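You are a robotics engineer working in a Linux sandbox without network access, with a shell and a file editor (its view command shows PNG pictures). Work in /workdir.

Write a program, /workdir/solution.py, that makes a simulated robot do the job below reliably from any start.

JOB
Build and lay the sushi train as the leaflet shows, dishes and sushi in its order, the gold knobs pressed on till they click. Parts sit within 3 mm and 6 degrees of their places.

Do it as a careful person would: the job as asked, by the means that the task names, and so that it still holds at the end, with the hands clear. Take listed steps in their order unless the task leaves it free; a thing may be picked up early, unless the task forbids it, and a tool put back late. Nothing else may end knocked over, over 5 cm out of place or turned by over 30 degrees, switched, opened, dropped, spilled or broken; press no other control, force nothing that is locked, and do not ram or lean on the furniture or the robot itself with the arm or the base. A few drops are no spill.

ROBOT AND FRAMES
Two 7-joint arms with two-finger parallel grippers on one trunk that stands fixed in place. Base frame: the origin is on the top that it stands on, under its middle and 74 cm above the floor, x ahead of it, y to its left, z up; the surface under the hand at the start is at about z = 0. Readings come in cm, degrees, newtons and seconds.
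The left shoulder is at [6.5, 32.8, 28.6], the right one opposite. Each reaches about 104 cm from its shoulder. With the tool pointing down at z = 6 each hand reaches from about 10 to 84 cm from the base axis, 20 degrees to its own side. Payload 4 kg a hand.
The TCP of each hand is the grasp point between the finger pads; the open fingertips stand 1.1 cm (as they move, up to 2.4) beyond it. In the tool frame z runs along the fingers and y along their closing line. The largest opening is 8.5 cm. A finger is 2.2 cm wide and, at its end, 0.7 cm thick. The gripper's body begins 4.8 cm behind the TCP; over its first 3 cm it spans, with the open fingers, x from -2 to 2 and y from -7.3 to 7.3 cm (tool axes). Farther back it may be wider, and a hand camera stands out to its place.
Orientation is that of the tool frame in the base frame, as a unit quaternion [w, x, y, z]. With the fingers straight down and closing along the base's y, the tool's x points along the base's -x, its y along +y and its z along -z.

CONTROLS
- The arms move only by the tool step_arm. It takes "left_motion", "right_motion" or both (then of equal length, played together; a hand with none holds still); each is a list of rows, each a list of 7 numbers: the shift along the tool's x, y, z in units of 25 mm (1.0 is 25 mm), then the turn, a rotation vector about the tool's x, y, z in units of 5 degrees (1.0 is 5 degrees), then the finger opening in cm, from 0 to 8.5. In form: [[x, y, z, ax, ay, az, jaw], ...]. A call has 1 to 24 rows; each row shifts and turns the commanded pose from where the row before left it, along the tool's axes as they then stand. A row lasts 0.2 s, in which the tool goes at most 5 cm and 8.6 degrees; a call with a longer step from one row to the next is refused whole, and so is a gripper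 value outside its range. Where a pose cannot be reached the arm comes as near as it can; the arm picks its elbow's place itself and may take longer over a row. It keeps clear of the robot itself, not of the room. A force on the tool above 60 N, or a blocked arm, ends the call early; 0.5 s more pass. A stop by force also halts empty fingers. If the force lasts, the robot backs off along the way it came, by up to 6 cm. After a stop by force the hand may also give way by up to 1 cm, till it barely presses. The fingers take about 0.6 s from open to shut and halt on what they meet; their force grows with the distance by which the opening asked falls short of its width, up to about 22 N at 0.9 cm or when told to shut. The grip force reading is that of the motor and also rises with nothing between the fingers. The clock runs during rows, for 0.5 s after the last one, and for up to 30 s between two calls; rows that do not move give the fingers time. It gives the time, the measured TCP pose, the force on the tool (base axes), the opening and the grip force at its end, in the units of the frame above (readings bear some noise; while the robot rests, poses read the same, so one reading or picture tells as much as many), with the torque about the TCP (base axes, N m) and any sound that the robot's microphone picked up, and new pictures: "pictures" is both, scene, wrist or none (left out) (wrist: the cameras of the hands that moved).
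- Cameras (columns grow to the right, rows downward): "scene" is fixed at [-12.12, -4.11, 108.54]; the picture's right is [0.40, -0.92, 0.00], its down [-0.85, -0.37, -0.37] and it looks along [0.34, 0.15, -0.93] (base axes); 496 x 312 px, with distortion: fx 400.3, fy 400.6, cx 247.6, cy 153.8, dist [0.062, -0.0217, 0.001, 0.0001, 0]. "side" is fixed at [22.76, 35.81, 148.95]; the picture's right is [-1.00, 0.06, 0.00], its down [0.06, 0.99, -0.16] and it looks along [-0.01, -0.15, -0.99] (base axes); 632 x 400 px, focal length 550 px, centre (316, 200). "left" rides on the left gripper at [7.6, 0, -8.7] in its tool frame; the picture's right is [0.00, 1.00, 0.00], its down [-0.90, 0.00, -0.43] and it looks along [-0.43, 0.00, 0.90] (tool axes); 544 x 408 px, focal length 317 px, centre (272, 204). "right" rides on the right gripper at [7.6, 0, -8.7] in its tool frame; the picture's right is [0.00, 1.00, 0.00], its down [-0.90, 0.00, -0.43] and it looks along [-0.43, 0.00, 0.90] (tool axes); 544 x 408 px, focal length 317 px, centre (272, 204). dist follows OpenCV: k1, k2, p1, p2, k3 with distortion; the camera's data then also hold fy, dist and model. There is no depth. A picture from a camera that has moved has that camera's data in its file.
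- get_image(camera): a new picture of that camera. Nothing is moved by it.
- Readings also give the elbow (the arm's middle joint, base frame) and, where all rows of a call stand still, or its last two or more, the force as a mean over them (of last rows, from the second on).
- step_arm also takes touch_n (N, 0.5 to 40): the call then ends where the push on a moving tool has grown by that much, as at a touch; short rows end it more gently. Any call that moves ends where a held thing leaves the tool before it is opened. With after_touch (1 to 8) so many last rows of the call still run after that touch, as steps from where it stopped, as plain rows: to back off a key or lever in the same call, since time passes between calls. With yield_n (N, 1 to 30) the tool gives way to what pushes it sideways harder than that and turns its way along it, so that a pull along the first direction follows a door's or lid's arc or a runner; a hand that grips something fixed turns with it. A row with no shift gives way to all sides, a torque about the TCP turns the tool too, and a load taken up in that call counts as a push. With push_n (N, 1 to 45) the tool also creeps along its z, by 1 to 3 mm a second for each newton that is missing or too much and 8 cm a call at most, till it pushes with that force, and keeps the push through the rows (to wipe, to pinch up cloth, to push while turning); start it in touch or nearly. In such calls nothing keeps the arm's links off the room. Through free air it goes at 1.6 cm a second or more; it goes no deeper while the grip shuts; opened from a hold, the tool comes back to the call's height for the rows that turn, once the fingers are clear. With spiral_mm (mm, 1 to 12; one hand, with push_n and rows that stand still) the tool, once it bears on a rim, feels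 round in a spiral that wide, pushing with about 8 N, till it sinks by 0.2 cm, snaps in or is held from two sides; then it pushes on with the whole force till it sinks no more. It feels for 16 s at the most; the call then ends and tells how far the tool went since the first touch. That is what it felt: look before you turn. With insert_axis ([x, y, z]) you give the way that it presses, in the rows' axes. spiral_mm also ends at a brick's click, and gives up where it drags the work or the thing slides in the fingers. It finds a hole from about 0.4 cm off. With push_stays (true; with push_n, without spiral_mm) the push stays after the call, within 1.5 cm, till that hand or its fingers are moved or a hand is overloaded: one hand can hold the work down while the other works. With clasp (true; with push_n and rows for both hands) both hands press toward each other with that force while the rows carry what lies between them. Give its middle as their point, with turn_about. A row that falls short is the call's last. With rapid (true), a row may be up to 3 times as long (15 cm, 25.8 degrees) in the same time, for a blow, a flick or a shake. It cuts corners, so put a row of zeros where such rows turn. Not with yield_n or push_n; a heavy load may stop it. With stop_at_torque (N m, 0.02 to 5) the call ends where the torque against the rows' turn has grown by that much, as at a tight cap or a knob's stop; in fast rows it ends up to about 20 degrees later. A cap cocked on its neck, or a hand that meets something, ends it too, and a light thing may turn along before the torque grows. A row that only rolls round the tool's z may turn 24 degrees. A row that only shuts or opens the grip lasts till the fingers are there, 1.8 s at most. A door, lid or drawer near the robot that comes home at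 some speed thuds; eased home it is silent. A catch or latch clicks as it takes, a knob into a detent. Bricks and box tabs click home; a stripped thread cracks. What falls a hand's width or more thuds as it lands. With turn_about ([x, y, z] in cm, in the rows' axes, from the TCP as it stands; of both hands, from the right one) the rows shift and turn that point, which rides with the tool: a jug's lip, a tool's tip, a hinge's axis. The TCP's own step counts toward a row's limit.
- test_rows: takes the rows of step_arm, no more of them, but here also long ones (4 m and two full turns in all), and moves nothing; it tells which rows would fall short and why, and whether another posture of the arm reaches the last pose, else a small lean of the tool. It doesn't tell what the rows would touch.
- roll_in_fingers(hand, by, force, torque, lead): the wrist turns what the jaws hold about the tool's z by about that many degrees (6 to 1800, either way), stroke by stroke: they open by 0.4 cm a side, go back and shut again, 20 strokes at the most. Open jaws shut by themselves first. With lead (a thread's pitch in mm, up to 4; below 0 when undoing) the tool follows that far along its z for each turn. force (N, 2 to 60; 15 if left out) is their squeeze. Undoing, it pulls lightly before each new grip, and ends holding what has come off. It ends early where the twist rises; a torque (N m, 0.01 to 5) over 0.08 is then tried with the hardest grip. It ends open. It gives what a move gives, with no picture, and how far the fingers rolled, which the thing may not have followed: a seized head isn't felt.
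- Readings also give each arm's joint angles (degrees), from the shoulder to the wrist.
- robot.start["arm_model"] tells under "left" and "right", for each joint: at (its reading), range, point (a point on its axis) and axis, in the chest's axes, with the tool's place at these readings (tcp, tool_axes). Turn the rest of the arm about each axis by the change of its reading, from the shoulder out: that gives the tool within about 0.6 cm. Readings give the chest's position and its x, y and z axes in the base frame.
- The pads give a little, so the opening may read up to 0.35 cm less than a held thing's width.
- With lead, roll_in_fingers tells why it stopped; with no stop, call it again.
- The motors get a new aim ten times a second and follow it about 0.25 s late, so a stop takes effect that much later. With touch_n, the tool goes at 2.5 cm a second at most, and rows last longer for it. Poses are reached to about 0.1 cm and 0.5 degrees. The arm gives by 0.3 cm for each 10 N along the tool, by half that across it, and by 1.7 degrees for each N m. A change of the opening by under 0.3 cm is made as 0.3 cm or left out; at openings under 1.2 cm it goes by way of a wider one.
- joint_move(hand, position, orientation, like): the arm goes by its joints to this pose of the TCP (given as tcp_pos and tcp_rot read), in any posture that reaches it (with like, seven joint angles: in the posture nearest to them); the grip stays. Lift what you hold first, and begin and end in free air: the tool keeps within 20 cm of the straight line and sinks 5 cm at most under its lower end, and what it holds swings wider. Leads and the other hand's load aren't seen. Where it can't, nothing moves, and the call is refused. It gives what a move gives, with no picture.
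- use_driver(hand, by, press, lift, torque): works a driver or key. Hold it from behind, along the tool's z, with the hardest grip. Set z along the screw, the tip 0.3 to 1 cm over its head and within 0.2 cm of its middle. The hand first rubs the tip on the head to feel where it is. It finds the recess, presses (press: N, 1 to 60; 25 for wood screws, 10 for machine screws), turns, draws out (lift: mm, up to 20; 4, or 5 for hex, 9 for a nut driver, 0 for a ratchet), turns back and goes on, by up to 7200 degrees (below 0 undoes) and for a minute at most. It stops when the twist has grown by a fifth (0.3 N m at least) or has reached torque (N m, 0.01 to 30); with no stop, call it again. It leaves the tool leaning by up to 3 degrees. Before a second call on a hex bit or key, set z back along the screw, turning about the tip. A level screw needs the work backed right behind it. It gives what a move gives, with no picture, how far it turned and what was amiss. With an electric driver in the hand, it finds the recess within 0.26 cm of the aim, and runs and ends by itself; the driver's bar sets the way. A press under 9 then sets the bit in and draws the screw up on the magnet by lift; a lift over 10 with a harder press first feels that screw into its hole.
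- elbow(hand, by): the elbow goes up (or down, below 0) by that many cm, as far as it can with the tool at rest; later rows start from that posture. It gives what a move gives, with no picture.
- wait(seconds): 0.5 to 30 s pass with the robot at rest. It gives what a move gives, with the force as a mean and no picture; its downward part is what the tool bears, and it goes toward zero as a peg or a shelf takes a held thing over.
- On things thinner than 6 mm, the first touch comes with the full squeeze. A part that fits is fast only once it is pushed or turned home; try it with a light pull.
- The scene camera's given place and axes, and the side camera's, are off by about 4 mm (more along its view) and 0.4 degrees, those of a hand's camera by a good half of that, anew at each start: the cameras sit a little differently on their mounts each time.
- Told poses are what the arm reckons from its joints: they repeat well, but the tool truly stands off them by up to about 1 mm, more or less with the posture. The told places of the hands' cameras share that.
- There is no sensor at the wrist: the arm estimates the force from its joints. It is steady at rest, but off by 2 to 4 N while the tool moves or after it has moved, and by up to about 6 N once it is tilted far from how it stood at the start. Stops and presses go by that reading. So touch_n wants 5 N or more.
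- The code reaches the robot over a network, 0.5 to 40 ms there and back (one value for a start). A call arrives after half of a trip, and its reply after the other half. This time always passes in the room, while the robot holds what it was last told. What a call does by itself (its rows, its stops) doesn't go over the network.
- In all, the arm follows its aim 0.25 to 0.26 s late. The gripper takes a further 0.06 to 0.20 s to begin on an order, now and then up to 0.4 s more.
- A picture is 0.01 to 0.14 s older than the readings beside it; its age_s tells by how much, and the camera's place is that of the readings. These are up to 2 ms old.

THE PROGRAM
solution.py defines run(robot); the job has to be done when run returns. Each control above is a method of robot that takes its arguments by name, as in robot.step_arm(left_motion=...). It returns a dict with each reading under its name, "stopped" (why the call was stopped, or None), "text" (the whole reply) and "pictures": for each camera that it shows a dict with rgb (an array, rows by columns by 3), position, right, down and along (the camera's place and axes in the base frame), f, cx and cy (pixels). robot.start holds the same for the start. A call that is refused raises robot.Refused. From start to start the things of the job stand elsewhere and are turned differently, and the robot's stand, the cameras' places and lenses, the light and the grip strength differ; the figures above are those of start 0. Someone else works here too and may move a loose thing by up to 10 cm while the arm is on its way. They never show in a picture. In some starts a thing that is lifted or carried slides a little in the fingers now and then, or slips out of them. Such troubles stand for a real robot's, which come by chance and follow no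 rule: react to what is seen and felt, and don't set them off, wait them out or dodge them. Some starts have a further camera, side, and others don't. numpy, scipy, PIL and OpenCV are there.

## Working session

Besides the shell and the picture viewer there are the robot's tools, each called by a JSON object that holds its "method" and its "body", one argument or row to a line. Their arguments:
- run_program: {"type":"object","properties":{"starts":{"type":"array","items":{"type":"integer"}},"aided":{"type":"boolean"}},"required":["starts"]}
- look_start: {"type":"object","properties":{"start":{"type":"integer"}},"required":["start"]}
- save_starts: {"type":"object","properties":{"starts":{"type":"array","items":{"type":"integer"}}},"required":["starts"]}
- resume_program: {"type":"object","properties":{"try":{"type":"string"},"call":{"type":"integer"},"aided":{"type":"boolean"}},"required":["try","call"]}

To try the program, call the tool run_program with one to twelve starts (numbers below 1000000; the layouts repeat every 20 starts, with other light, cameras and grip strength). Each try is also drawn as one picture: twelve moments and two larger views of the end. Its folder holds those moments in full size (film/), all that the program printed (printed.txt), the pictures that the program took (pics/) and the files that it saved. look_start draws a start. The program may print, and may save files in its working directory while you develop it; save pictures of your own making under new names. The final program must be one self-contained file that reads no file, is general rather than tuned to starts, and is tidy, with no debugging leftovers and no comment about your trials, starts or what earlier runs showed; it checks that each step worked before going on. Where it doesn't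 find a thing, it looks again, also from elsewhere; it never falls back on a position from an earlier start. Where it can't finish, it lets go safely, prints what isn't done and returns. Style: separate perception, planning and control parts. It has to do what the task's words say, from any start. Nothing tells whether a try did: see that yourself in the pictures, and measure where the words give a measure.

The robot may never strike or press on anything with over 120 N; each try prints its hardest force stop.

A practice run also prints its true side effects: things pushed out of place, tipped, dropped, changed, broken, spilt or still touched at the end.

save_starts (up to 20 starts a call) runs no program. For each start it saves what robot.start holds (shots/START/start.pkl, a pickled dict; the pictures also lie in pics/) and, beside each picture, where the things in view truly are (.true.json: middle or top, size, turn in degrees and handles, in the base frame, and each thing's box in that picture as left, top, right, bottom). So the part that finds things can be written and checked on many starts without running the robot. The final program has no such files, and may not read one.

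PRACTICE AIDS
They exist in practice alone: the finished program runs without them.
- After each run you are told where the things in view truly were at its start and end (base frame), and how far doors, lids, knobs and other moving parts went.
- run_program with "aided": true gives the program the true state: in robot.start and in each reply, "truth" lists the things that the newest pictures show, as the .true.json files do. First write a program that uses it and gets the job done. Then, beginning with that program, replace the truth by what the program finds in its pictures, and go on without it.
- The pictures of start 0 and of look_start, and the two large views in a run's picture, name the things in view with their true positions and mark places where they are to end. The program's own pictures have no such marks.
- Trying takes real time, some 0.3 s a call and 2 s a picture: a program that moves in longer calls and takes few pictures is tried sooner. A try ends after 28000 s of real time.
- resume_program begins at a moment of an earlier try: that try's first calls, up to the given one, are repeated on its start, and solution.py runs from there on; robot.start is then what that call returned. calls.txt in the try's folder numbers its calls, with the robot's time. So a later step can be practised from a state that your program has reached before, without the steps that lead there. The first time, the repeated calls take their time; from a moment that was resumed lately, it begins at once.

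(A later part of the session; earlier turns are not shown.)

```bash
cd /workdir && cat src/35_part_model.py src/40_views.py
```

```text
# ======================================================================================
# Models: the parts. A part's frame lies at its middle, z up, x along its length.
# ======================================================================================

Skin = namedtuple('Skin', 'points facets surfaces')
Skin.__doc__ = """Points on a part's hull, the outward area vector of each and the number of its surface."""
Grip = namedtuple('Grip', 'point width azimuths depths')
Grip.__doc__ = """A point between the pads, the ways to come at it and how far it may lie behind the fingertips."""
Kind = namedtuple('Kind', 'name height lofts solids grips squeeze period flips rests marks')
Kind.__doc__ = """squeeze: by how much the jaws are asked to fall short of its width; period: the turn about z
that leaves it the same (0: any); flips: either end may be up; rests: the ways in which it can lie;
marks: the place, paint and size of spots by which it is noticed."""

ROUND = circle(1, 0, 24)[:, :2]
OBLONG = np.array([(1, -0.8), (1, 0.8), (0.9, 1), (-0.9, 1), (-1, 0.8), (-1, -0.8), (-0.9, -1), (0.9, -1)])
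ALL_ROUND = tuple(range(0, 360, 15))
EMPHASIS = {'cap': 3, 'ink card': 2}
UPRIGHT, ON_SIDE, ON_END, UPSIDE_DOWN = (0, 0, 0), (90, 0, 0), (0, 90, 0), (180, 0, 0)


def loft(section, rows, place=shift()):
    """Rings of a section, from rows of size (or two half sizes), height and the paint up to that ring."""
    rings = [apply(place, np.c_[section * size, np.full(len(section), height)]) for size, height, _ in rows]
    return tuple((lower, upper, row[2]) for lower, upper, row in zip(rings, rings[1:], rows[1:]))


def upright_solid(radius, height):
    return [cylinder(0, 0, radius, -height / 2, height / 2)]


def tube_loft(outer, inner, half, paint, bore, place=shift()):
    return loft(ROUND, [(0, -half, None), (inner, -half, bore), (outer, -half, paint), (outer, half, paint),
                        (inner, half, paint), (0, half, bore)], place)


def sign_lofts():
    """Both tubes, and the panel as patches: its edges and on either face the card, the word and the fish."""
    def patch(place, left, right, low, high, paint):
        return (*(apply(place, [(left, 0, z), (right, 0, z)]) for z in (low, high)), paint)
    lofts = [band for x in (-POST_Y, POST_Y) for band in tube_loft(0.8, 0.57, 2.3, 'card', 'ink card', shift(x))]
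    for half_turn in (0, 180):
        face = turn('z', half_turn) @ shift(0, -0.25)
        lofts += [patch(face, -7, 7, low, high, 'card') for low, high in ((-2.3, -1), (1, 2.3))]
        lofts += [patch(face, left, right, -1, 1, paint) for left, right, paint in (
            (-7, -6.1, 'card'), (-6.1, 2.1, 'ink card'), (2.1, 3.1, 'card'), (3.1, 5.2, 'red'),
            (5.2, 6.35, 'red card'), (6.35, 7, 'card'))]
        lofts.append(patch(turn('x', half_turn + 90) @ shift(0, -2.3), -7, 7, -0.25, 0.25, 'ink card'))
    return tuple(lofts)


def dish_kind(paint):
    rows = [(0, -0.65, None), (1.08, -0.65, paint), (1.78, -0.05, paint), (1.8, 0.63, paint), (0, 0.63, paint)]
    return Kind('dish', 1.3, loft(ROUND, rows), upright_solid(1.8, 1.3),
                [Grip((0, 0, 0.25), 3.57, ALL_ROUND, (0.5, 0.25, 0.9))], 0.6, 0, False, (UPRIGHT, UPSIDE_DOWN),
                [((0, 0, 0), paint, 1.8)])


def nigiri_kind(paint):
    rows = [(0, -0.8, None), ((1.0, 0.56), -0.8, 'rice'), ((1.08, 0.62), 0.32, 'rice'),
            ((1.15, 0.64), 0.32, paint), ((1.15, 0.64), 0.7, paint), ((1.05, 0.55), 0.8, paint), (0, 0.8, paint)]
    return Kind('nigiri', 1.6, loft(OBLONG, rows), [box(shift(), 1.15, 0.65, 0.8)],
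                [Grip((0, 0, 0.5), 1.26, (0, 180), (0.35, 0.15)), Grip((0, 0, 0.5), 2.29, (90, 270), (0.35, 0.15))],
                0.32, 180, False, (UPRIGHT, ON_SIDE, ON_END, UPSIDE_DOWN),
                [((0, 0, 0.5), paint, 0.7), ((0, 0, -0.2), 'rice', 0.8)])


FLASK = Kind('flask', 3.6,
             loft(ROUND, [(0, -1.8, None), (0.93, -1.8, 'soy'), (0.99, -1.55, 'soy'), (0.99, -0.15, 'soy'),
                          (0.6, 0.92, 'soy'), (0.62, 1.8, 'cap'), (0, 1.8, 'cap')]),
             upright_solid(1.0, 3.6), [Grip((0, 0, -0.4), 1.97, ALL_ROUND, (0.6, 0.3))],
             0.6, 0, False, (UPRIGHT, ON_SIDE, (101, 0, 0)),
             [((0, 0, 1.4), 'cap', 0.7), ((0, 0, -0.5), 'soy', 1.0)])
POST = Kind('post', 10.8,
            loft(ROUND, [(0, -5.4, None), (0.5, -5.4, 'ink'), (0.5, -2.8, 'ink'), (0.5, 5.25, 'wood'),
                         (0.38, 5.4, 'wood'), (0, 5.4, 'wood')]),
            upright_solid(0.5, 10.8), [Grip((0, 0, 2.0), 1.0, ALL_ROUND, (1.6, 0.8, 0.3))],
            1.0, 0, False, (UPRIGHT, ON_SIDE), [((0, 0, 5), 'wood', 0.7), ((0, 0, -3.5), 'ink', 0.6)])
SLEEVE = Kind('sleeve', 3.0, tube_loft(0.89, 0.56, 1.5, 'red', 'red ink'), upright_solid(0.9, 3.0),
              [Grip((0, 0, 0.7), 1.77, ALL_ROUND, (0.6, 0.3))], 0.6, 0, True, (UPRIGHT, ON_SIDE),
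              [((0, 0, 0), 'red', 1.4)])
SIGN = Kind('sign', 4.6, sign_lofts(),
            [box(shift(), 7.0, 0.3, 2.3)] + [cylinder(x, 0, 0.8, -2.3, 2.3) for x in (-POST_Y, POST_Y)],
            [Grip((0, 0, 0.7), 0.49, (0, 180), (1.4,))], 0.49, 180, False, (UPRIGHT, ON_SIDE),
            [((POST_Y, 0, 2.3), 'ink', 0.7), ((4.2, 0, 0), 'red', 1.0)])
KNOB = Kind('knob', 2.2,
            loft(ROUND, [(0, -1.1, None), (0.52, -1.1, 'gold ink'), (0.8, -1.1, 'gold'), (1.0, -0.55, 'gold'),
                         (1.0, 0.2, 'gold'), (0.85, 0.65, 'gold'), (0.55, 0.98, 'gold'), (0, 1.1, 'gold')]),
            upright_solid(1.0, 2.2), [Grip((0, 0, -0.15), 1.99, ALL_ROUND, (0.6, 0.3))],
            1.0, 0, False, (UPRIGHT, ON_SIDE), [((0, 0, 0), 'gold', 1.4)])
ROLL = Kind('roll', 1.5,
            loft(ROUND, [(0, -0.75, None), (0.87, -0.75, 'nori'), (0.87, 0.73, 'nori'), (0.78, 0.73, 'nori rice'),
                         (0.3, 0.73, 'rice'), (0, 0.73, 'rice cucumber')]),
            upright_solid(0.9, 1.5), [Grip((0, 0, 0.4), 1.7, ALL_ROUND, (0.35, 0.15))],
            0.27, 0, False, (UPRIGHT, ON_SIDE, UPSIDE_DOWN), [((0, 0, 0.7), 'rice', 1.0), ((0, 0, 0), 'nori', 0.9)])


def skin_of(kind, surfaces, spacing):
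    """Points spread evenly over a part, about that far apart; on a large part they are sparser."""
    bands = []
    for lower, upper, paint in kind.lofts:
        if len(lower) > 2:
            lower, upper = np.vstack([lower, lower[:1]]), np.vstack([upper, upper[:1]])
        facets = np.cross(upper[1:] - lower[:-1], upper[:-1] - lower[1:]) / 2
        bands.append((lower, upper, paint, np.linalg.norm(facets, axis=1)))
    total, pieces = sum(areas.sum() for *_, areas in bands), []
    for lower, upper, paint, areas in bands:
        number = max(int(areas.sum() / spacing ** 2 * min(1, 80 / total)), 5)
        steps = np.arange(number) + 0.5
        around = np.interp(steps / number * areas.sum(), np.r_[0, areas.cumsum()], np.arange(len(areas) + 1))
        k, part, rise = around.astype(int), (around % 1)[:, None], (steps * 0.618034 % 1)[:, None]
        left, right = (lower[k + n] + rise * (upper[k + n] - lower[k + n]) for n in (0, 1))
        upward = (1 - part) * (upper[k] - lower[k]) + part * (upper[k + 1] - lower[k + 1])
        facets = np.cross(right - left, upward)
        facets *= EMPHASIS.get(paint, 1) * areas.sum() / np.linalg.norm(facets, axis=1).sum()
        pieces.append((left + part * (right - left), facets, np.full(number, surfaces.index(paint))))
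    points, facets, numbers = map(np.concatenate, zip(*pieces))
    return Skin(np.float32(points), np.float32(facets), np.int32(numbers))


class Part:
    """One part of the kit and what is known about it."""

    def __init__(self, name, kind, pose=None):
        self.name, self.kind, self.pose = name, kind, pose
        self.surfaces = sorted({paints for *_, paints in kind.lofts})
        self.paints = ' '.join(sorted(set(' '.join(self.surfaces).split())))
        self.rough, self.fine = (skin_of(kind, self.surfaces, spacing) for spacing in (0.3, 0.1))
        rings = [ring[::1 + len(ring) // 24] for *rings, _ in kind.lofts for ring in rings]
        rods = [np.linspace(low, high, int(np.linalg.norm(high - low) * 1.5) + 2) for lower, upper, _ in kind.lofts
                for low, high in (lower[:2], *zip(lower[::6], upper[::6])) if np.linalg.norm(high - low) > 2]
        self.hull = np.unique(np.vstack(rings + rods).round(2), axis=0)
        self.radius = np.linalg.norm(self.hull, axis=1).max()

    def solids(self):
        return [] if self.pose is None else placed(self.pose, self.kind.solids)


class Scene:
    """Where things are believed to be."""

    def __init__(self):
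        self.board = self.base = self.leaflet = None
        self.parts = []

    def room(self):
        return placed(self.board, WALLS) + [leaflet_solid(self.leaflet)]

    def ground(self):
        return placed(self.board, [TABLE, BOARD])

    def fixtures(self):
        return placed(self.board, BOARD_FITTINGS) + placed(self.base, BASE_SOLIDS)

    def others(self, without=None):
        return [part for part in self.parts if part is not without and part.pose is not None]

    def things(self, without=None):
        return self.fixtures() + [solid for part in self.others(without) for solid in part.solids()]

    def level(self, points, margin=0.0):
        """The height of what a part would rest on at these points; margin shrinks the board and the base."""
        on_board = (np.abs((points - origin(self.board)) @ self.board[:3, :2]) < BOARD_HALF - margin).all(-1)
        local = np.abs((points - origin(self.base)) @ self.base[:3, :2])
        radius = np.hypot(local[..., 0], np.maximum(local[..., 1] - BASE_HALF_LENGTH, 0))
        return np.select([np.abs(radius - BELT_RADIUS) < 1.6 - margin, radius < BASE_RADIUS - margin, on_board],
                         [BELT_TOP, DECK_TOP, BOARD_TOP], 0.0)
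# ======================================================================================
# Perception: pictures, and outlines fitted to their edges
# ======================================================================================

Outline = namedtuple('Outline', 'points tangents normals mixes')
Outline.__doc__ = """Points on edges; along each normal this mix of a view's layers falls."""

BRIGHTER, BLUER, GREENER, PALER = np.diag([1, 1, -0.2, 0.2])
WHOLE = np.s_[0:9999, 0:9999]


def sample(image, pixels):
    """Values of an image at pixel coordinates (... x 2)."""
    flat = (pixels.reshape(-1, 2) - 0.5).astype(np.float32)
    grid = np.resize(flat, (len(flat) // 1024 + 1, 1024, 2))
    values = cv2.remap(image, grid, None, cv2.INTER_LINEAR, borderMode=cv2.BORDER_CONSTANT)
    return values.reshape(-1, *image.shape[2:])[:len(flat)].reshape(pixels.shape[:-1] + image.shape[2:])


def tones_of(image):
    """Each pixel's log brightness, and its log red and log blue over its green."""
    red, green, blue = np.moveaxis(np.log(image + np.float32(0.03)), -1, 0)
    return np.stack([(red + green + blue) / 3, red - green, blue - green], -1)


def told_camera(picture):
    axes = np.stack([picture['right'], picture['down'], picture['along']], 1)
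    return shift(*picture['position']) @ spin(Rotation.from_matrix(axes).as_rotvec(degrees=True))


class View:
    """A picture, the pose of its camera and the pieces of the robot that may be in the way."""

    def __init__(self, picture, camera, robot_solids=()):
        self.camera, self.robot_solids = camera, list(robot_solids)
        self.focal, self.centre = picture['f'], np.array([picture['cx'], picture['cy']])
        self.image = cv2.GaussianBlur(picture['rgb'].astype(np.float32) / 255, (0, 0), 0.7)
        self.size = np.array(self.image.shape[1::-1])
        self.layers = np.dstack([self.image.mean(-1), self.image[..., 2], tones_of(self.image)[..., 1:]])
        self.grid = self.rays(np.stack(np.meshgrid(*map(np.arange, self.size)), -1) + 0.5).astype(np.float32)

    def depth_of(self, points):
        return (points - origin(self.camera)) @ self.camera[:3, 2]

    def project(self, points):
        local = (points - origin(self.camera)) @ self.camera[:3, :3]
        return self.centre + self.focal * local[..., :2] / np.maximum(local[..., 2:], 0.5)

    def rays(self, pixels):
        slopes = (pixels - self.centre) / self.focal
        return np.concatenate([slopes, np.ones_like(slopes[..., :1])], -1) @ self.camera[:3, :3].T

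    def on_level(self, pixels, height):
        """The points at a height that the pixels show."""
        rays = self.rays(pixels)
        return origin(self.camera) + rays * ((height - self.camera[2, 3]) / np.minimum(rays[..., 2], -0.02))[..., None]

    def window(self, points, within=WHOLE):
        """The rows and columns that hold the points, or None if they are out of sight."""
        pixels = self.project(points)
        low = np.maximum(pixels.min(0), [within[1].start, within[0].start]).astype(int)
        high = np.min([pixels.max(0) + 1, [within[1].stop, within[0].stop], self.size], axis=0).astype(int)
        if (low < high).all() and self.depth_of(points).max() > 0.5:
            return np.s_[low[1]:high[1], low[0]:high[0]]
        return None

    def depths(self, solids, within=WHOLE):
        """For each pixel, how far along the camera's axis the nearest of the solids is."""
        depths = np.full(self.image.shape[:2], np.inf, np.float32)
        for solid in solids:
            window = self.window(solid_corners(solid), within)
            if window:
                depths[window] = np.minimum(depths[window], ray_entries(solid, origin(self.camera), self.grid[window]))
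        return depths[within]

    def silhouettes(self, solids, margin=0):
        return grown(np.isfinite(self.depths(solids)), margin)

    def hidden(self, solids=()):
        return self.silhouettes(self.robot_solids + list(solids), 2)


def grown(mask, margin):
    return cv2.dilate(mask.astype(np.uint8), np.ones((2 * margin + 1,) * 2, np.uint8)) > 0


def joined(outlines):
    return Outline(*map(np.concatenate, zip(*outlines)))


def line_outline(start, end, count, normal, mix):
    points = np.linspace(start, end, count)
    return Outline(points, *(np.tile(row, (count, 1)) for row in (unit(points[-1] - points[0]), normal, mix)))


def ring_outline(radius, height, mix, centre=(0, 0), count=24):
    normals = circle(1, 0, count)
    return Outline(circle(radius, height, count, centre), np.cross(EZ, normals), normals, np.tile(mix, (count, 1)))


def find_edges(view, outline, pose, reach, hidden):
    """For each outline point in plain sight: its index, the pixel of its edge and the edge's normal."""
    points = apply(pose, outline.points)
    pixels = view.project(points)
    along = unit(view.project(points + 0.01 * outline.tangents @ pose[:3, :3].T) - pixels)
    across = along[:, ::-1] * [1, -1]
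    outward = view.project(points + 0.01 * outline.normals @ pose[:3, :3].T) - pixels
    across *= np.sign((outward * across).sum(1))[:, None]
    steps = np.arange(-reach - 0.5, reach + 0.6, 0.25)
    probes = pixels[:, None] + steps[:, None] * across[:, None]
    values = (sample(view.layers, probes) * outline.mixes[:, None]).sum(-1)
    falls = (values[:, :-2] - values[:, 2:]) * 2
    peak = falls[:, 1:-1].argmax(1) + 1
    before, top, after = (falls[np.arange(len(peak)), peak + k] for k in (-1, 0, 1))
    offsets = steps[peak + 1] + 0.125 * np.clip((before - after) / (before - 2 * top + after - 1e-9), -1, 1)
    plain = sample((~hidden).astype(np.float32), probes).min(1) > 0.99
    index = np.flatnonzero(plain & (top > 0.008) & (top >= before) & (top >= after))
    return index, (pixels + offsets[:, None] * across)[index], across[index]


def nudge(change):
    return shift(*np.moveaxis(change[..., :3], -1, 0)) @ spin(change[..., 3:])


def fit_outline(sights, pose, spread, reaches):
    """The pose that lays outlines on the edges of views, and how many of their points then lie on an edge.

    sights: triples of a view, an outline and a mask of hidden pixels; spread: how far the pose may be
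    off in its own three shifts and three turns; reaches: how many pixels each round searches.
    """
    change, spread = np.zeros(6), np.maximum(spread, 1e-4)
    for reach in reaches:
        edges = [find_edges(view, outline, pose @ nudge(change), reach, hidden) for view, outline, hidden in sights]
        for _ in range(3):
            trials = pose @ nudge(change + np.eye(7, 6, -1) * 1e-3)
            misses = np.hstack([((view.project(apply(trials, outline.points[index])) - pixels) * across).sum(-1)
                                for (view, outline, _), (index, pixels, across) in zip(sights, edges)])
            slopes = (misses[1:] - misses[0]) * 1e3
            weighted = slopes / (1 + (misses[0] / (reach / 4)) ** 2) / 0.4 ** 2
            change -= np.linalg.solve(weighted @ slopes.T + np.diag(spread ** -2.0),
                                      weighted @ misses[0] + change / spread ** 2)
    return pose @ nudge(change), int((np.abs(misses[0]) < 0.7).sum())


def pad_outline(opening):
    """The edges of the dark pads as the hand's own camera sees them, in the tool frame."""
    tip, inner, x = fingertip(opening) + 0.04, opening / 2 + 0.01, PAD_HALF_WIDTH
    slope = np.arctan2(CAMERA_MOUNT[0, 3] - x, tip - CAMERA_MOUNT[2, 3])
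    nose = np.array([x, 0, tip]) + PAD_CORNER * np.array([np.cos(slope) - 1, 0, np.sin(slope) - 1])
    lines = []
    for s in (-1, 1):
        y, back = s * inner, s * (inner + PAD_THICKNESS)
        lines += [(nose + [0, y + 0.2 * s, 0], nose + [0, y + 0.5 * s, 0], 4, EZ),
                  ((-0.6, y, tip), (0.6, y, tip), 7, -s * EY),
                  ((-x, y, tip - 0.6), (-x, y, tip - 3.3), 12, -s * EY),
                  ((x, back, tip - 0.4), (x, back, tip - 0.8), 3, s * EY),
                  ((x, y + 0.22 * s, tip - PAD_LENGTH), (x, y + 0.5 * s, tip - PAD_LENGTH), 4, EZ)]
    return joined(line_outline(*line, -BRIGHTER) for line in lines)


def calibrate_camera(picture, opening):
    """A camera's pose on its hand, from how the pads appear in one of its pictures."""
    view, back = View(picture, np.eye(4)), inverse(CAMERA_MOUNT)
    points, tangents, normals, mixes = pad_outline(opening)
    outline = Outline(apply(back, points), tangents @ back[:3, :3].T, normals @ back[:3, :3].T, mixes)
    pose, count = fit_outline([(view, outline, view.hidden())], np.eye(4), [0.2, 0.2, 0.3, 0.2, 0.2, 0.2],
                              (14, 10, 6, 4, 3, 2, 2))
    if count < 0.45 * len(points):
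        raise Setback('the fingers are not seen where they should be')
    return CAMERA_MOUNT @ inverse(pose)


@lru_cache(maxsize=None)
def belt_outline():
    """The edges of the white slats and of the sockets, in the base's frame."""
    slats = [(np.array([s * BELT_RADIUS, k - 7.5, BELT_TOP]), s * EX) for s in (-1, 1) for k in range(16)]
    slats += [(np.array([0, np.sign(way[1]) * BASE_HALF_LENGTH, BELT_TOP]) + BELT_RADIUS * way, way)
              for way in circle(1, 0, 32) if abs(way[1]) > 0.1]
    lines = []
    for middle, way in slats:
        if np.linalg.norm(middle[:2] - SEATS, axis=1).min() > 2.1:
            side = np.cross(EZ, way)
            for s in (-1, 1):
                flank, end = middle + 0.31 * s * side, middle + 1.6 * s * way
                lines += [line_outline(flank - 0.4 * way, flank + 1.1 * way, 4, s * side, BRIGHTER),
                          line_outline(end - 0.12 * side, end + 0.12 * side, 2, s * way, BLUER)]
    return joined(lines + [ring_outline(0.54, SOCKET_TOP, -BRIGHTER, (0, y)) for y in (-POST_Y, POST_Y)])


def board_outline(eye):
    """The border between the green board and the table as seen from a point, both in the board's frame."""
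    lines = []
    for normal in circle(1, 0, 4).round():
        along, half = np.cross(EZ, normal), np.r_[BOARD_HALF, 0]
        middle, reach = normal * half, along * (half - 0.5)
        middle[2] = BOARD_TOP if (eye - middle) @ normal < 0 else 0
        lines.append(line_outline(middle - reach, middle + reach, int(2 * np.abs(reach).sum()), normal, GREENER))
    return joined(lines)


def leaflet_outline():
    """The leaflet's lower edge and the lower ends of its sides, from the middle of that edge."""
    half, slope = LEAFLET_SIZE[1] / 2, turn('y', -LEAFLET_SLOPE)[:3, 0]
    return joined([line_outline(-half * EY, half * EY, 42, -EX, PALER)]
                  + [line_outline(s * half * EY, s * half * EY + 5 * slope, 12, s * EY, PALER) for s in (-1, 1)])


def contrast(view, outline, poses, gap):
    """For each pose, the sum of how clearly the picture falls across the outline, from a gap inside to one outside."""
    plain = (~view.hidden()).astype(np.float32)
    inside, outside = (view.project(apply(poses, outline.points + s * gap * outline.normals)) for s in (-1, 1))
    falls = ((sample(view.layers, inside) - sample(view.layers, outside)) * outline.mixes).sum(-1)
    return (np.clip(falls / 0.06, -1, 1) * (sample(plain, inside) * sample(plain, outside) > 0.99)).sum(-1)


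def spread_over(pose, xs, ys, headings):
    x, y, heading = np.array(list(product(xs, ys, headings))).T
    return pose @ shift(x, y) @ turn('z', heading)


def find_board(view):
    """The board's rough pose from an overview of the table."""
    pose = shift(35, 0)
    for step, count in ((2.0, 12), (0.5, 4)):
        steps = step * np.arange(-count, count + 1)
        poses = spread_over(pose, steps[np.abs(steps) < 17], steps, 2 * steps[np.abs(steps) < 11])
        outline = board_outline(apply(inverse(pose), origin(view.camera)))
        scores = contrast(view, Outline(*(field[::2] for field in outline)), poses, 0.5 + step / 2)
        pose = poses[scores.argmax()]
    if scores.max() < 25:
        raise Setback('the green board is not seen')
    return pose


def fit_board(views, board):
    sights = [(view, board_outline(apply(inverse(board), origin(view.camera))), view.hidden(placed(board, BASE_SOLIDS[:1])))
              for view in views]
    return fit_outline(sights, board, [1.5, 1.5, 0, 0, 0, 2], (16, 12, 8, 4, 3, 2))[0]


def fit_base(view, base, solids=()):
    """The belt base's pose as one view shows it, or None if too little of it is seen."""
    pose, count = fit_outline([(view, belt_outline(), view.hidden(solids))], base, [0.3, 0.3, 0, 0, 0, 1.0], (4, 3, 2, 2))
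    return pose if count > 60 else None


def find_leaflet(views, board):
    """The pose of the middle of the leaflet's lower edge, which runs along the far side of the board."""
    poses = spread_over(board, np.arange(16, 24, 0.4), np.arange(-12, 12), np.arange(-8, 9))
    scores = sum(contrast(view, leaflet_outline(), poses, 0.4) for view in views)
    return poses[scores.argmax()] if scores.max() > 20 else board @ shift(BOARD_HALF[0] + 2.4)
```

```bash
cd /workdir && cat src/45_paints.py | cut -c1-220 && cat src/50_finding.py
```

```text
# ======================================================================================
# Perception: colours
# ======================================================================================

# Each paint is a mix of Gaussians over tones (see tones_of) in shade, light and gloss: in hundredths, the
# mean and the lower triangle of the covariance's Cholesky factor, with the board balanced to BOARD_COLOUR.
PAINTS = {
    'beetroot': ((-150, 102, 38, 47, -32, 22, -14, 16, 6), (-117, 116, 57, 16, -8, 15, -5, 11, 3),
                 (-76, 64, 24, 24, -17, 11, -9, 6, 3)),
    'black': ((-253, 5, -14, 47, -1, 14, -2, 3, 11), (-183, 18, -26, 43, -1, 8, 1, -15, 11),
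              (-123, 6, -4, 54, -3, 3, 1, 0, 3)),
    'blue': ((-192, -41, 32, 45, 2, 23, -3, -13, 14), (-114, -29, 29, 56, 13, 10, -11, -6, 5),
             (-91, -47, 37, 27, 9, 10, -4, -3, 3)),
    'board': ((-183, -23, -29, 43, -1, 5, 5, -2, 5), (-95, -21, -19, 17, 0, 2, 1, 0, 2),
              (-95, -21, -19, 17, 0, 2, 1, 0, 2)),
    'cap': ((-90, 13, -29, 43, -5, 5, 10, -4, 5), (-29, 2, -14, 21, -3, 8, 2, -1, 3),
            (-10, 4, -10, 16, -1, 4, 1, -3, 3)),
    'card': ((-189, 35, -79, 33, -1, 7, 2, -6, 12), (-114, 24, -59, 34, -2, 4, 6, -5, 7),
             (-85, 22, -54, 26, -2, 3, 5, -3, 6)),
    'carrot': ((-138, 83, -135, 37, -11, 7, 7, -13, 23), (-82, 64, -102, 16, -3, 7, 15, -6, 16),
               (-64, 50, -58, 25, -8, 12, 9, -10, 11)),
    'cucumber': ((-175, -56, -132, 33, 8, 9, 13, 12, 13), (-127, -54, -123, 19, 2, 4, 5, 9, 8),
                 (-90, -38, -76, 21, 5, 6, 12, 11, 6)),
    'egg': ((-122, 24, -115, 55, -8, 5, 23, -6, 23), (-73, 19, -119, 27, -2, 3, 12, -3, 10),
            (-41, 12, -76, 17, -2, 5, 11, -5, 15)),
    'fixture': ((-143, 26, -54, 58, -7, 7, 15, -13, 11), (-57, 19, -40, 18, -1, 3, 1, -1, 3),
                (-24, 6, -11, 27, -2, 4, 3, -3, 6)),
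    'gold': ((-168, 18, -121, 28, 3, 11, 11, -24, 22), (-143, 35, -151, 22, 0, 5, 7, -5, 9),
             (-94, 24, -98, 51, -10, 6, 30, -13, 15)),
    'green': ((-197, -51, -85, 46, 11, 14, 8, 10, 15), (-114, -43, -74, 28, 0, 5, 4, 3, 5),
              (-72, -30, -47, 33, 11, 7, 18, 11, 4)),
    'ink': ((-296, 38, -34, 24, 8, 15, -12, -5, 11), (-238, 41, -65, 28, -2, 8, -2, -3, 15),
            (-205, 31, -62, 31, -4, 7, 8, -15, 12)),
    'nori': ((-312, -11, -18, 18, -1, 7, -2, 4, 6), (-284, -8, -34, 24, 0, 17, -4, -1, 10),
             (-233, -8, -46, 33, 4, 19, 6, -8, 13)),
    'red': ((-226, 148, -32, 36, 5, 32, -10, 2, 10), (-165, 132, -34, 36, -17, 39, 6, 9, 15),
            (-113, 110, -20, 42, -35, 17, 9, -4, 5)),
    'rice': ((-124, 10, -30, 28, 1, 9, 3, -4, 7), (-106, 6, -23, 40, 0, 5, 6, -1, 5),
             (-26, 5, -12, 23, -1, 3, 2, -1, 3)),
    'soy': ((-257, 17, -39, 41, 7, 16, -12, -4, 10), (-197, 5, -34, 43, 1, 21, 4, -3, 5),
            (-142, 28, -48, 53, -9, 6, 14, -5, 11)),
    'table': ((-125, 27, -54, 48, -5, 4, 9, -3, 5), (-64, 20, -41, 24, -2, 3, 3, -2, 3),
              (-42, 16, -37, 17, -2, 4, 2, -2, 3)),
    'white': ((-102, 7, -22, 28, 1, 6, 4, -1, 5), (-29, 5, -13, 22, -1, 5, 2, -1, 3),
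              (-12, 4, -9, 15, -1, 3, 2, -2, 3)),
    'wood': ((-131, 31, -81, 22, 0, 4, 6, -3, 6), (-95, 25, -62, 28, -2, 5, 7, -7, 5),
             (-55, 21, -50, 20, -1, 4, 3, -3, 4)),
}
BOARD_COLOUR = np.array([0.36, 0.45, 0.37])
TONE_AXES = (np.arange(-3.5, 0.45, 0.1), np.arange(-1.2, 2.6, 0.02), np.arange(-2.2, 1.0, 0.02))
SURE = 3.0


@lru_cache(maxsize=None)
def paint_table(paints):
    """The log density of any of these paints, for each cell of the grid of tones."""
    if ' ' in paints:
        return np.max([paint_table(paint) for paint in paints.split()], axis=0)
    density = 0.004
    for row in np.float32(PAINTS[paints]) / 100:
        light, red, blue = (np.float32(axis) - mean for axis, mean in zip(np.ix_(*TONE_AXES), row))
        light = light / row[3]
        red = (red - row[4] * light) / row[5]
        blue = (blue - row[6] * light - row[7] * red) / row[8]
        density = density + (1 + (light ** 2 + red ** 2 + blue ** 2) / 12) ** -7.5 / (45 * row[3] * row[5] * row[8])
    return np.log(density).ravel()


def white_balance(views, board):
    """Gains that bring the lit board, in views of one camera, to its known colour."""
    seen = [view.image[view.silhouettes([box(raised(board, BOARD_TOP), *(BOARD_HALF - 1), 0.01)])
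                       & ~view.hidden(placed(board, BASE_SOLIDS[:1]))][::7] for view in views]
    seen = np.concatenate(seen)
    if len(seen) < 500:
        raise Setback('too little of the board is seen to judge colours')
    tones = tones_of(seen)
    return BOARD_COLOUR / np.percentile(seen[np.abs(tones[:, 1] - np.median(tones[:, 1])) < 0.12], 70, axis=0)


class Sight:
    """A view read in terms of paints, with what the empty work place would show in it."""

    def __init__(self, view, gains, scene):
        self.view = view
        tones = np.moveaxis(tones_of(view.image * np.float32(gains)), -1, 0)
        steps = [np.rint((tone - axis[0]) / (axis[1] - axis[0])).astype(int) for tone, axis in zip(tones, TONE_AXES)]
        self.cells = np.ravel_multi_index(steps, [len(axis) for axis in TONE_AXES], 'clip')
        board, fixtures = view.depths(placed(scene.board, [BOARD])), view.depths(scene.fixtures())
        room, robot = view.depths(scene.room()), view.depths(view.robot_solids)
        self.depths = np.min([board, fixtures, room + 1.5, robot], axis=0)
        board, fixtures = np.isfinite(board), np.isfinite(fixtures) | view.silhouettes(placed(scene.board, [LABEL]))
        self.background = paint_table(' '.join(PAINTS))[self.cells] - 4.5
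        for zone, paints, margin, rarity in (
                (~board, 'table', 2, 0), (board, 'board', 2, 0), (fixtures, 'fixture wood white ink', 2, 0),
                (np.isfinite(room), 'white card ink', 4, 0), (np.isfinite(robot), 'black white ink', 2, 0),
                (view.silhouettes(placed(scene.base, BASE_SOLIDS[:1])), 'nori', 45, 0.7)):
            self.explain(self.background, self.cells, grown(zone, margin), paints, rarity)

    @staticmethod
    def explain(background, cells, zone, paints, rarity=0.0):
        background[zone] = np.maximum(background[zone], paint_table(paints)[cells[zone]] - rarity)

    def evidence(self, paints, others=(), window=WHOLE):
        """Maps of how much each pixel speaks for each paint, and the depth of what may hide a part."""
        cells, background, depths = self.cells[window], self.background[window].copy(), self.depths[window]
        for part in others:
            if self.view.window(apply(part.pose, part.hull), window):
                covered = self.view.depths(part.solids(), window)
                self.explain(background, cells, grown(np.isfinite(covered), 2), part.paints)
                depths = np.minimum(depths, covered)
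        return [np.clip(paint_table(paint)[cells] - background, -SURE, SURE) for paint in paints], depths
# ======================================================================================
# Perception: finding the parts
# ======================================================================================

Match = namedtuple('Match', 'pose quality merit area')
Match.__doc__ = """quality: near 1 where all that is seen of a part looks like it, below 0 where it is not there;
merit: the evidence summed over its pixels, less a share for an unlikely pose; area: the number of those pixels."""

FOUND = 0.2
RANDOM = np.random.default_rng(0)
FLAT, LEANING = np.array([1, 1, 0, 0, 0, 1.0]), np.array([1, 1, 0, 1, 1, 1.0])


def merit(match):
    return match.merit


class Judge:
    """Scores poses of one part, near a given place, against what some sights show."""

    def __init__(self, part, sights, scene, centre, slack=2.0):
        self.part, self.scene, self.windows = part, scene, []
        space = solid_corners(box(shift(*centre), *[part.radius + slack] * 2, min(part.radius, 5.5) + 1))
        for sight in sights:
            window = sight.view.window(space)
            if window and sight.view.depth_of(centre) < 45:
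                maps, depths = sight.evidence(part.surfaces, scene.others(part), window)
                maps = np.pad([cv2.GaussianBlur(values, (0, 0), 1.0) for values in maps], ((0, 0), (1, 1), (1, 1)))
                corner = np.array([window[1].start, window[0].start])
                self.windows.append((sight.view, corner - 1, maps, np.pad(depths + 0.15, 1)))

    def scores(self, poses, skin):
        scores, areas = np.zeros((2, len(poses)))
        for view, corner, maps, depths in self.windows:
            to_camera = inverse(view.camera) @ poses
            facing = np.float32(origin(inverse(to_camera))) @ skin.facets.T - (skin.facets * skin.points).sum(1)
            front = facing.max(0) > 0
            to_camera = np.float32(to_camera[:, :3])
            x, y, z = np.moveaxis(to_camera[..., :3] @ skin.points[front].T + to_camera[..., 3:], 1, 0)
            scale = np.float32(view.focal) / np.maximum(z, 1)
            columns, rows = (np.clip(across * scale + np.float32(middle), 0, size - 1).astype(np.int32)
                             for across, middle, size in zip((x, y), view.centre - corner, depths.shape[::-1]))
            cells = rows * depths.shape[1] + columns
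            pixels = np.maximum(facing[:, front], 0) * scale ** 3 * (z < depths.take(cells))
            scores += (pixels * maps.take(cells + skin.surfaces[front] * depths.size)).sum(1) / view.focal
            areas += pixels.sum(1) / view.focal
        points = apply(poses, self.part.hull[::2])
        sunken = (self.scene.level(points, 0.25 if skin is self.part.fine else 0.55) > points[..., 2] + 0.3).mean(1)
        return scores / SURE - 2 * sunken * areas, areas

    def match(self, pose):
        (score,), (area,) = self.scores(pose[None], self.part.fine)
        tilt, steepest = tilt_of(pose), 85 if self.part.kind.name == 'dish' else 110
        oddness = 0.03 * ((tilt > 1) + (not self.rests_flat(pose))) + 0.05 * (tilt > steepest)
        return Match(pose, score / (area + 120), score - oddness * area, area)

    def rests_flat(self, pose):
        return any(abs(tilt_of(pose) - np.linalg.norm(rest)) < 1e-3 for rest in self.part.kind.rests)

    def settled(self, poses):
        """The poses let down onto what lies beneath them."""
        points = apply(poses, self.part.hull)
        return raised(poses, (self.scene.level(points, 0.1) - points[..., 2]).max(-1))

    def refine(self, pose, spread, skin, rounds=7, settle=False, axes=shift(), stiffness=0.0):
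        """The best match near a pose, by the cross-entropy method.

        spread: how far to search in shifts along, and turns about, the axes; stiffness: the share of the
        best possible score that a change by the whole spread costs.
        """
        spread, axes = np.array(spread, float), moved_to(axes, 0)

        def posed(changes):
            changes = changes * spread
            turned = axes @ spin(changes[:, 3:]) @ axes.T @ moved_to(pose, 0)
            poses = moved_to(turned, origin(pose) + apply(axes, changes[:, :3]))
            return self.settled(poses) if settle else poses

        mean, covariance = np.zeros(6), np.eye(6)
        for _ in range(rounds):
            noise = RANDOM.normal(size=(12 + 4 * np.count_nonzero(spread), 6)) @ np.linalg.cholesky(covariance).T
            changes = (mean + np.vstack([noise, -noise])) * (spread != 0)
            scores, areas = self.scores(posed(changes), skin)
            costs = stiffness * areas.max() * (changes ** 2).sum(1) - scores
            best = changes[np.argsort(costs)[:len(changes) // 5]]
            covariance = 0.3 * covariance + 0.7 * (best - mean).T @ (best - mean) / len(best) + 1e-6 * np.eye(6)
            mean = best.mean(0)
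        return self.match(posed(mean[None])[0])

    def spread(self, reach, angle):
        return np.array([reach] * 3 + [angle * min(1, 3 / self.part.radius)] * 3)

    def near_step(self, pose):
        """Whether the part could be leaning on the edge of something."""
        points = apply(pose, self.part.hull)
        return np.ptp(self.scene.level((points[:, None] + circle(0.5, 0, 4)).reshape(-1, 3))) > 0

    def best_of(self, poses, tries=2):
        """The best match that grows from these resting poses; beside an edge the part may also lean."""
        scores = self.scores(poses, self.part.rough)[0]
        starts = [np.where(tilt_of(poses) < 1, scores, -np.inf).argmax()]
        for _ in range(tries):
            starts.append(scores.argmax())
            differences = np.abs(poses - poses[starts[-1]])
            scores[(differences[:, :3, 2].max(1) < 0.7) & (differences[:, :3, 3].max(1) < 1.2)] = -np.inf
        matches = [self.refine(poses[k], self.spread(0.4, 15) * FLAT, self.part.rough, 5) for k in set(starts)]
        match = max(matches, key=merit)
        if self.near_step(match.pose) and match.quality > -0.3:
            return max(match, self.leaning(match.pose), key=merit)
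        return match

    def leaning(self, pose):
        """The best match near a pose if the part may be tilted; a dish can come to rest at any tilt."""
        turns = moved_to(pose, 0)[None]
        if self.part.kind.name == 'dish':
            tilt, heading = np.array(list(product(range(0, 81, 16), range(0, 360, 30)))).T
            turns = turn('z', heading) @ turn('y', tilt)
        elif self.part.radius > 3:
            slopes = np.outer((-7, 0, 7), np.cross(EZ, pose[:3, 0 if self.part.kind is SIGN else 2]))
            turns = spin(slopes) @ turns
        places = origin(pose) + np.vstack([np.zeros(3), circle(0.6, 0, 6)])
        poses = self.settled(np.concatenate([moved_to(turns, place) for place in places]))
        scores, matches = self.scores(poses, self.part.rough)[0], []
        for _ in range(3):
            start = poses[scores.argmax()]
            matches.append(self.refine(start, self.spread(0.3, 12) * LEANING, self.part.rough, settle=True))
            scores -= 1e6 * (poses[:, :3, 2] @ start[:3, 2] > 0.85) * np.exp(-distance(poses, start) / 4)
        return max(matches, key=merit)

    def polished(self, pose):
        """The exact match near a pose that is about right."""
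        if self.rests_flat(pose):
            return self.refine(pose, self.spread(0.12, 5) * FLAT, self.part.fine, 6)
        return self.refine(pose, self.spread(0.1, 4), self.part.fine, 8, stiffness=0.002)


def resting_poses(part, scene, view, pixel, mark):
    """The ways in which a part may rest on something level, so that a point of it shows at a pixel."""
    headings = np.arange(0, 360, 20 if part.radius < 3 else 4)
    turns = np.concatenate([turn('z', headings if part.kind.period or rest[0] % 180 else headings[:1]) @ spin(rest)
                            for rest in part.kind.rests])
    offsets, drops, found = apply(turns, mark), apply(turns, part.hull)[..., 2].min(1), []
    for level in (0.0, BOARD_TOP, DECK_TOP, BELT_TOP):
        poses = moved_to(turns, view.on_level(pixel, level - drops + offsets[:, 2]) - offsets)
        borne = (scene.level(origin(poses)[:, None] + circle(0.7, 0, 8)) == level).any(1)
        found.append(poses[borne & (scene.level(origin(poses), 0.6) <= level)])
    return np.concatenate(found)


def sightings(part, sights, scene, count=5):
    """Sets of resting poses, one for each spot of the sights where one of the part's marks may be seen."""
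    found = []
    for mark, paint, size in part.kind.marks:
        spots, kept = [], []
        for sight in sights:
            (values,), _ = sight.evidence([paint], scene.others(part))
            width = int(size * sight.view.focal / (sight.view.camera[2, 3] - 2)) | 1
            values = cv2.GaussianBlur(cv2.blur(values, (width, width)), (0, 0), 1 + width / 6)
            rows, columns = np.nonzero((values == cv2.dilate(values, np.ones((width + 8,) * 2))) & (values > 0.1 * SURE))
            spots += [(value, sight.view, pixel) for pixel, value in zip(np.c_[columns, rows] + 0.5, values[rows, columns])]
        for _, view, pixel in sorted(spots, key=lambda spot: -spot[0]):
            place = view.on_level(pixel, 2.5)
            if (len(kept) < count and (np.abs(apply(inverse(scene.board), place)[:2]) < SEARCH_HALF).all()
                    and all(np.linalg.norm(place - earlier) > 1.5 for earlier in kept)):
                kept.append(place)
                found.append(resting_poses(part, scene, view, pixel, mark))
    return [poses for poses in found if len(poses)]


def overlap(part, pose, other, other_pose):
    return clearance(placed(pose, part.kind.solids), apply(other_pose, other.rough.points), 0.0, 2.0) < 1.0


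def find_part(part, sights, scene):
    """The best match for a part anywhere in the sights, or None; posts are looked for in their holders first."""
    for x, y in HOLDERS if part.kind is POST else ():
        pose = scene.board @ shift(x, y, BOARD_TOP + POST.height / 2)
        if all(distance(pose, other.pose) > 1 for other in scene.others(part)):
            match = Judge(part, sights, scene, origin(pose)).refine(pose, FLAT * 0.15, part.rough, 4)
            if match.quality > FOUND:
                return match
    matches = []
    for poses in sightings(part, sights, scene):
        places = origin(poses)
        centre = (places.min(0) + places.max(0)) / 2
        matches.append(Judge(part, sights, scene, centre, 1.5 + np.abs(places - centre).max()).best_of(poses))
    rivals = [[other for other in matches if overlap(part, match.pose, part, other.pose)] for match in matches]
    return max((max(group, key=merit) for group in rivals), key=lambda match: match.quality, default=None)


def find_parts(parts, sights, scene):
    """Give poses to the parts that the sights show; of rivals for a spot, the one that explains most wins."""
    matches = {part: find_part(part, sights, scene) for part in parts}
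    while True:
        seen = [part for part, match in matches.items() if match and match.quality > FOUND]
        if not seen:
            return
        clearest = max(seen, key=lambda part: matches[part].quality)
        chosen = max((part for part in seen if overlap(clearest, matches[clearest].pose, part, matches[part].pose)),
                     key=lambda part: matches[part].merit)
        chosen.pose = matches.pop(chosen).pose
        for part, match in matches.items():
            if match and overlap(chosen, chosen.pose, part, match.pose):
                matches[part] = find_part(part, sights, scene)


def inspect_part(part, sights, scene):
    """The exact match of a part at about the place where it is believed to be, however it may lie there."""
    judge, view = Judge(part, sights, scene, origin(part.pose), 3.0), sights[-1].view
    poses = resting_poses(part, scene, view, view.project(origin(part.pose)), np.zeros(3))
    matches = [judge.polished(part.pose)] + [judge.polished(judge.best_of(poses, 3).pose) for _ in poses[:1]]
    return max(matches, key=merit)
```

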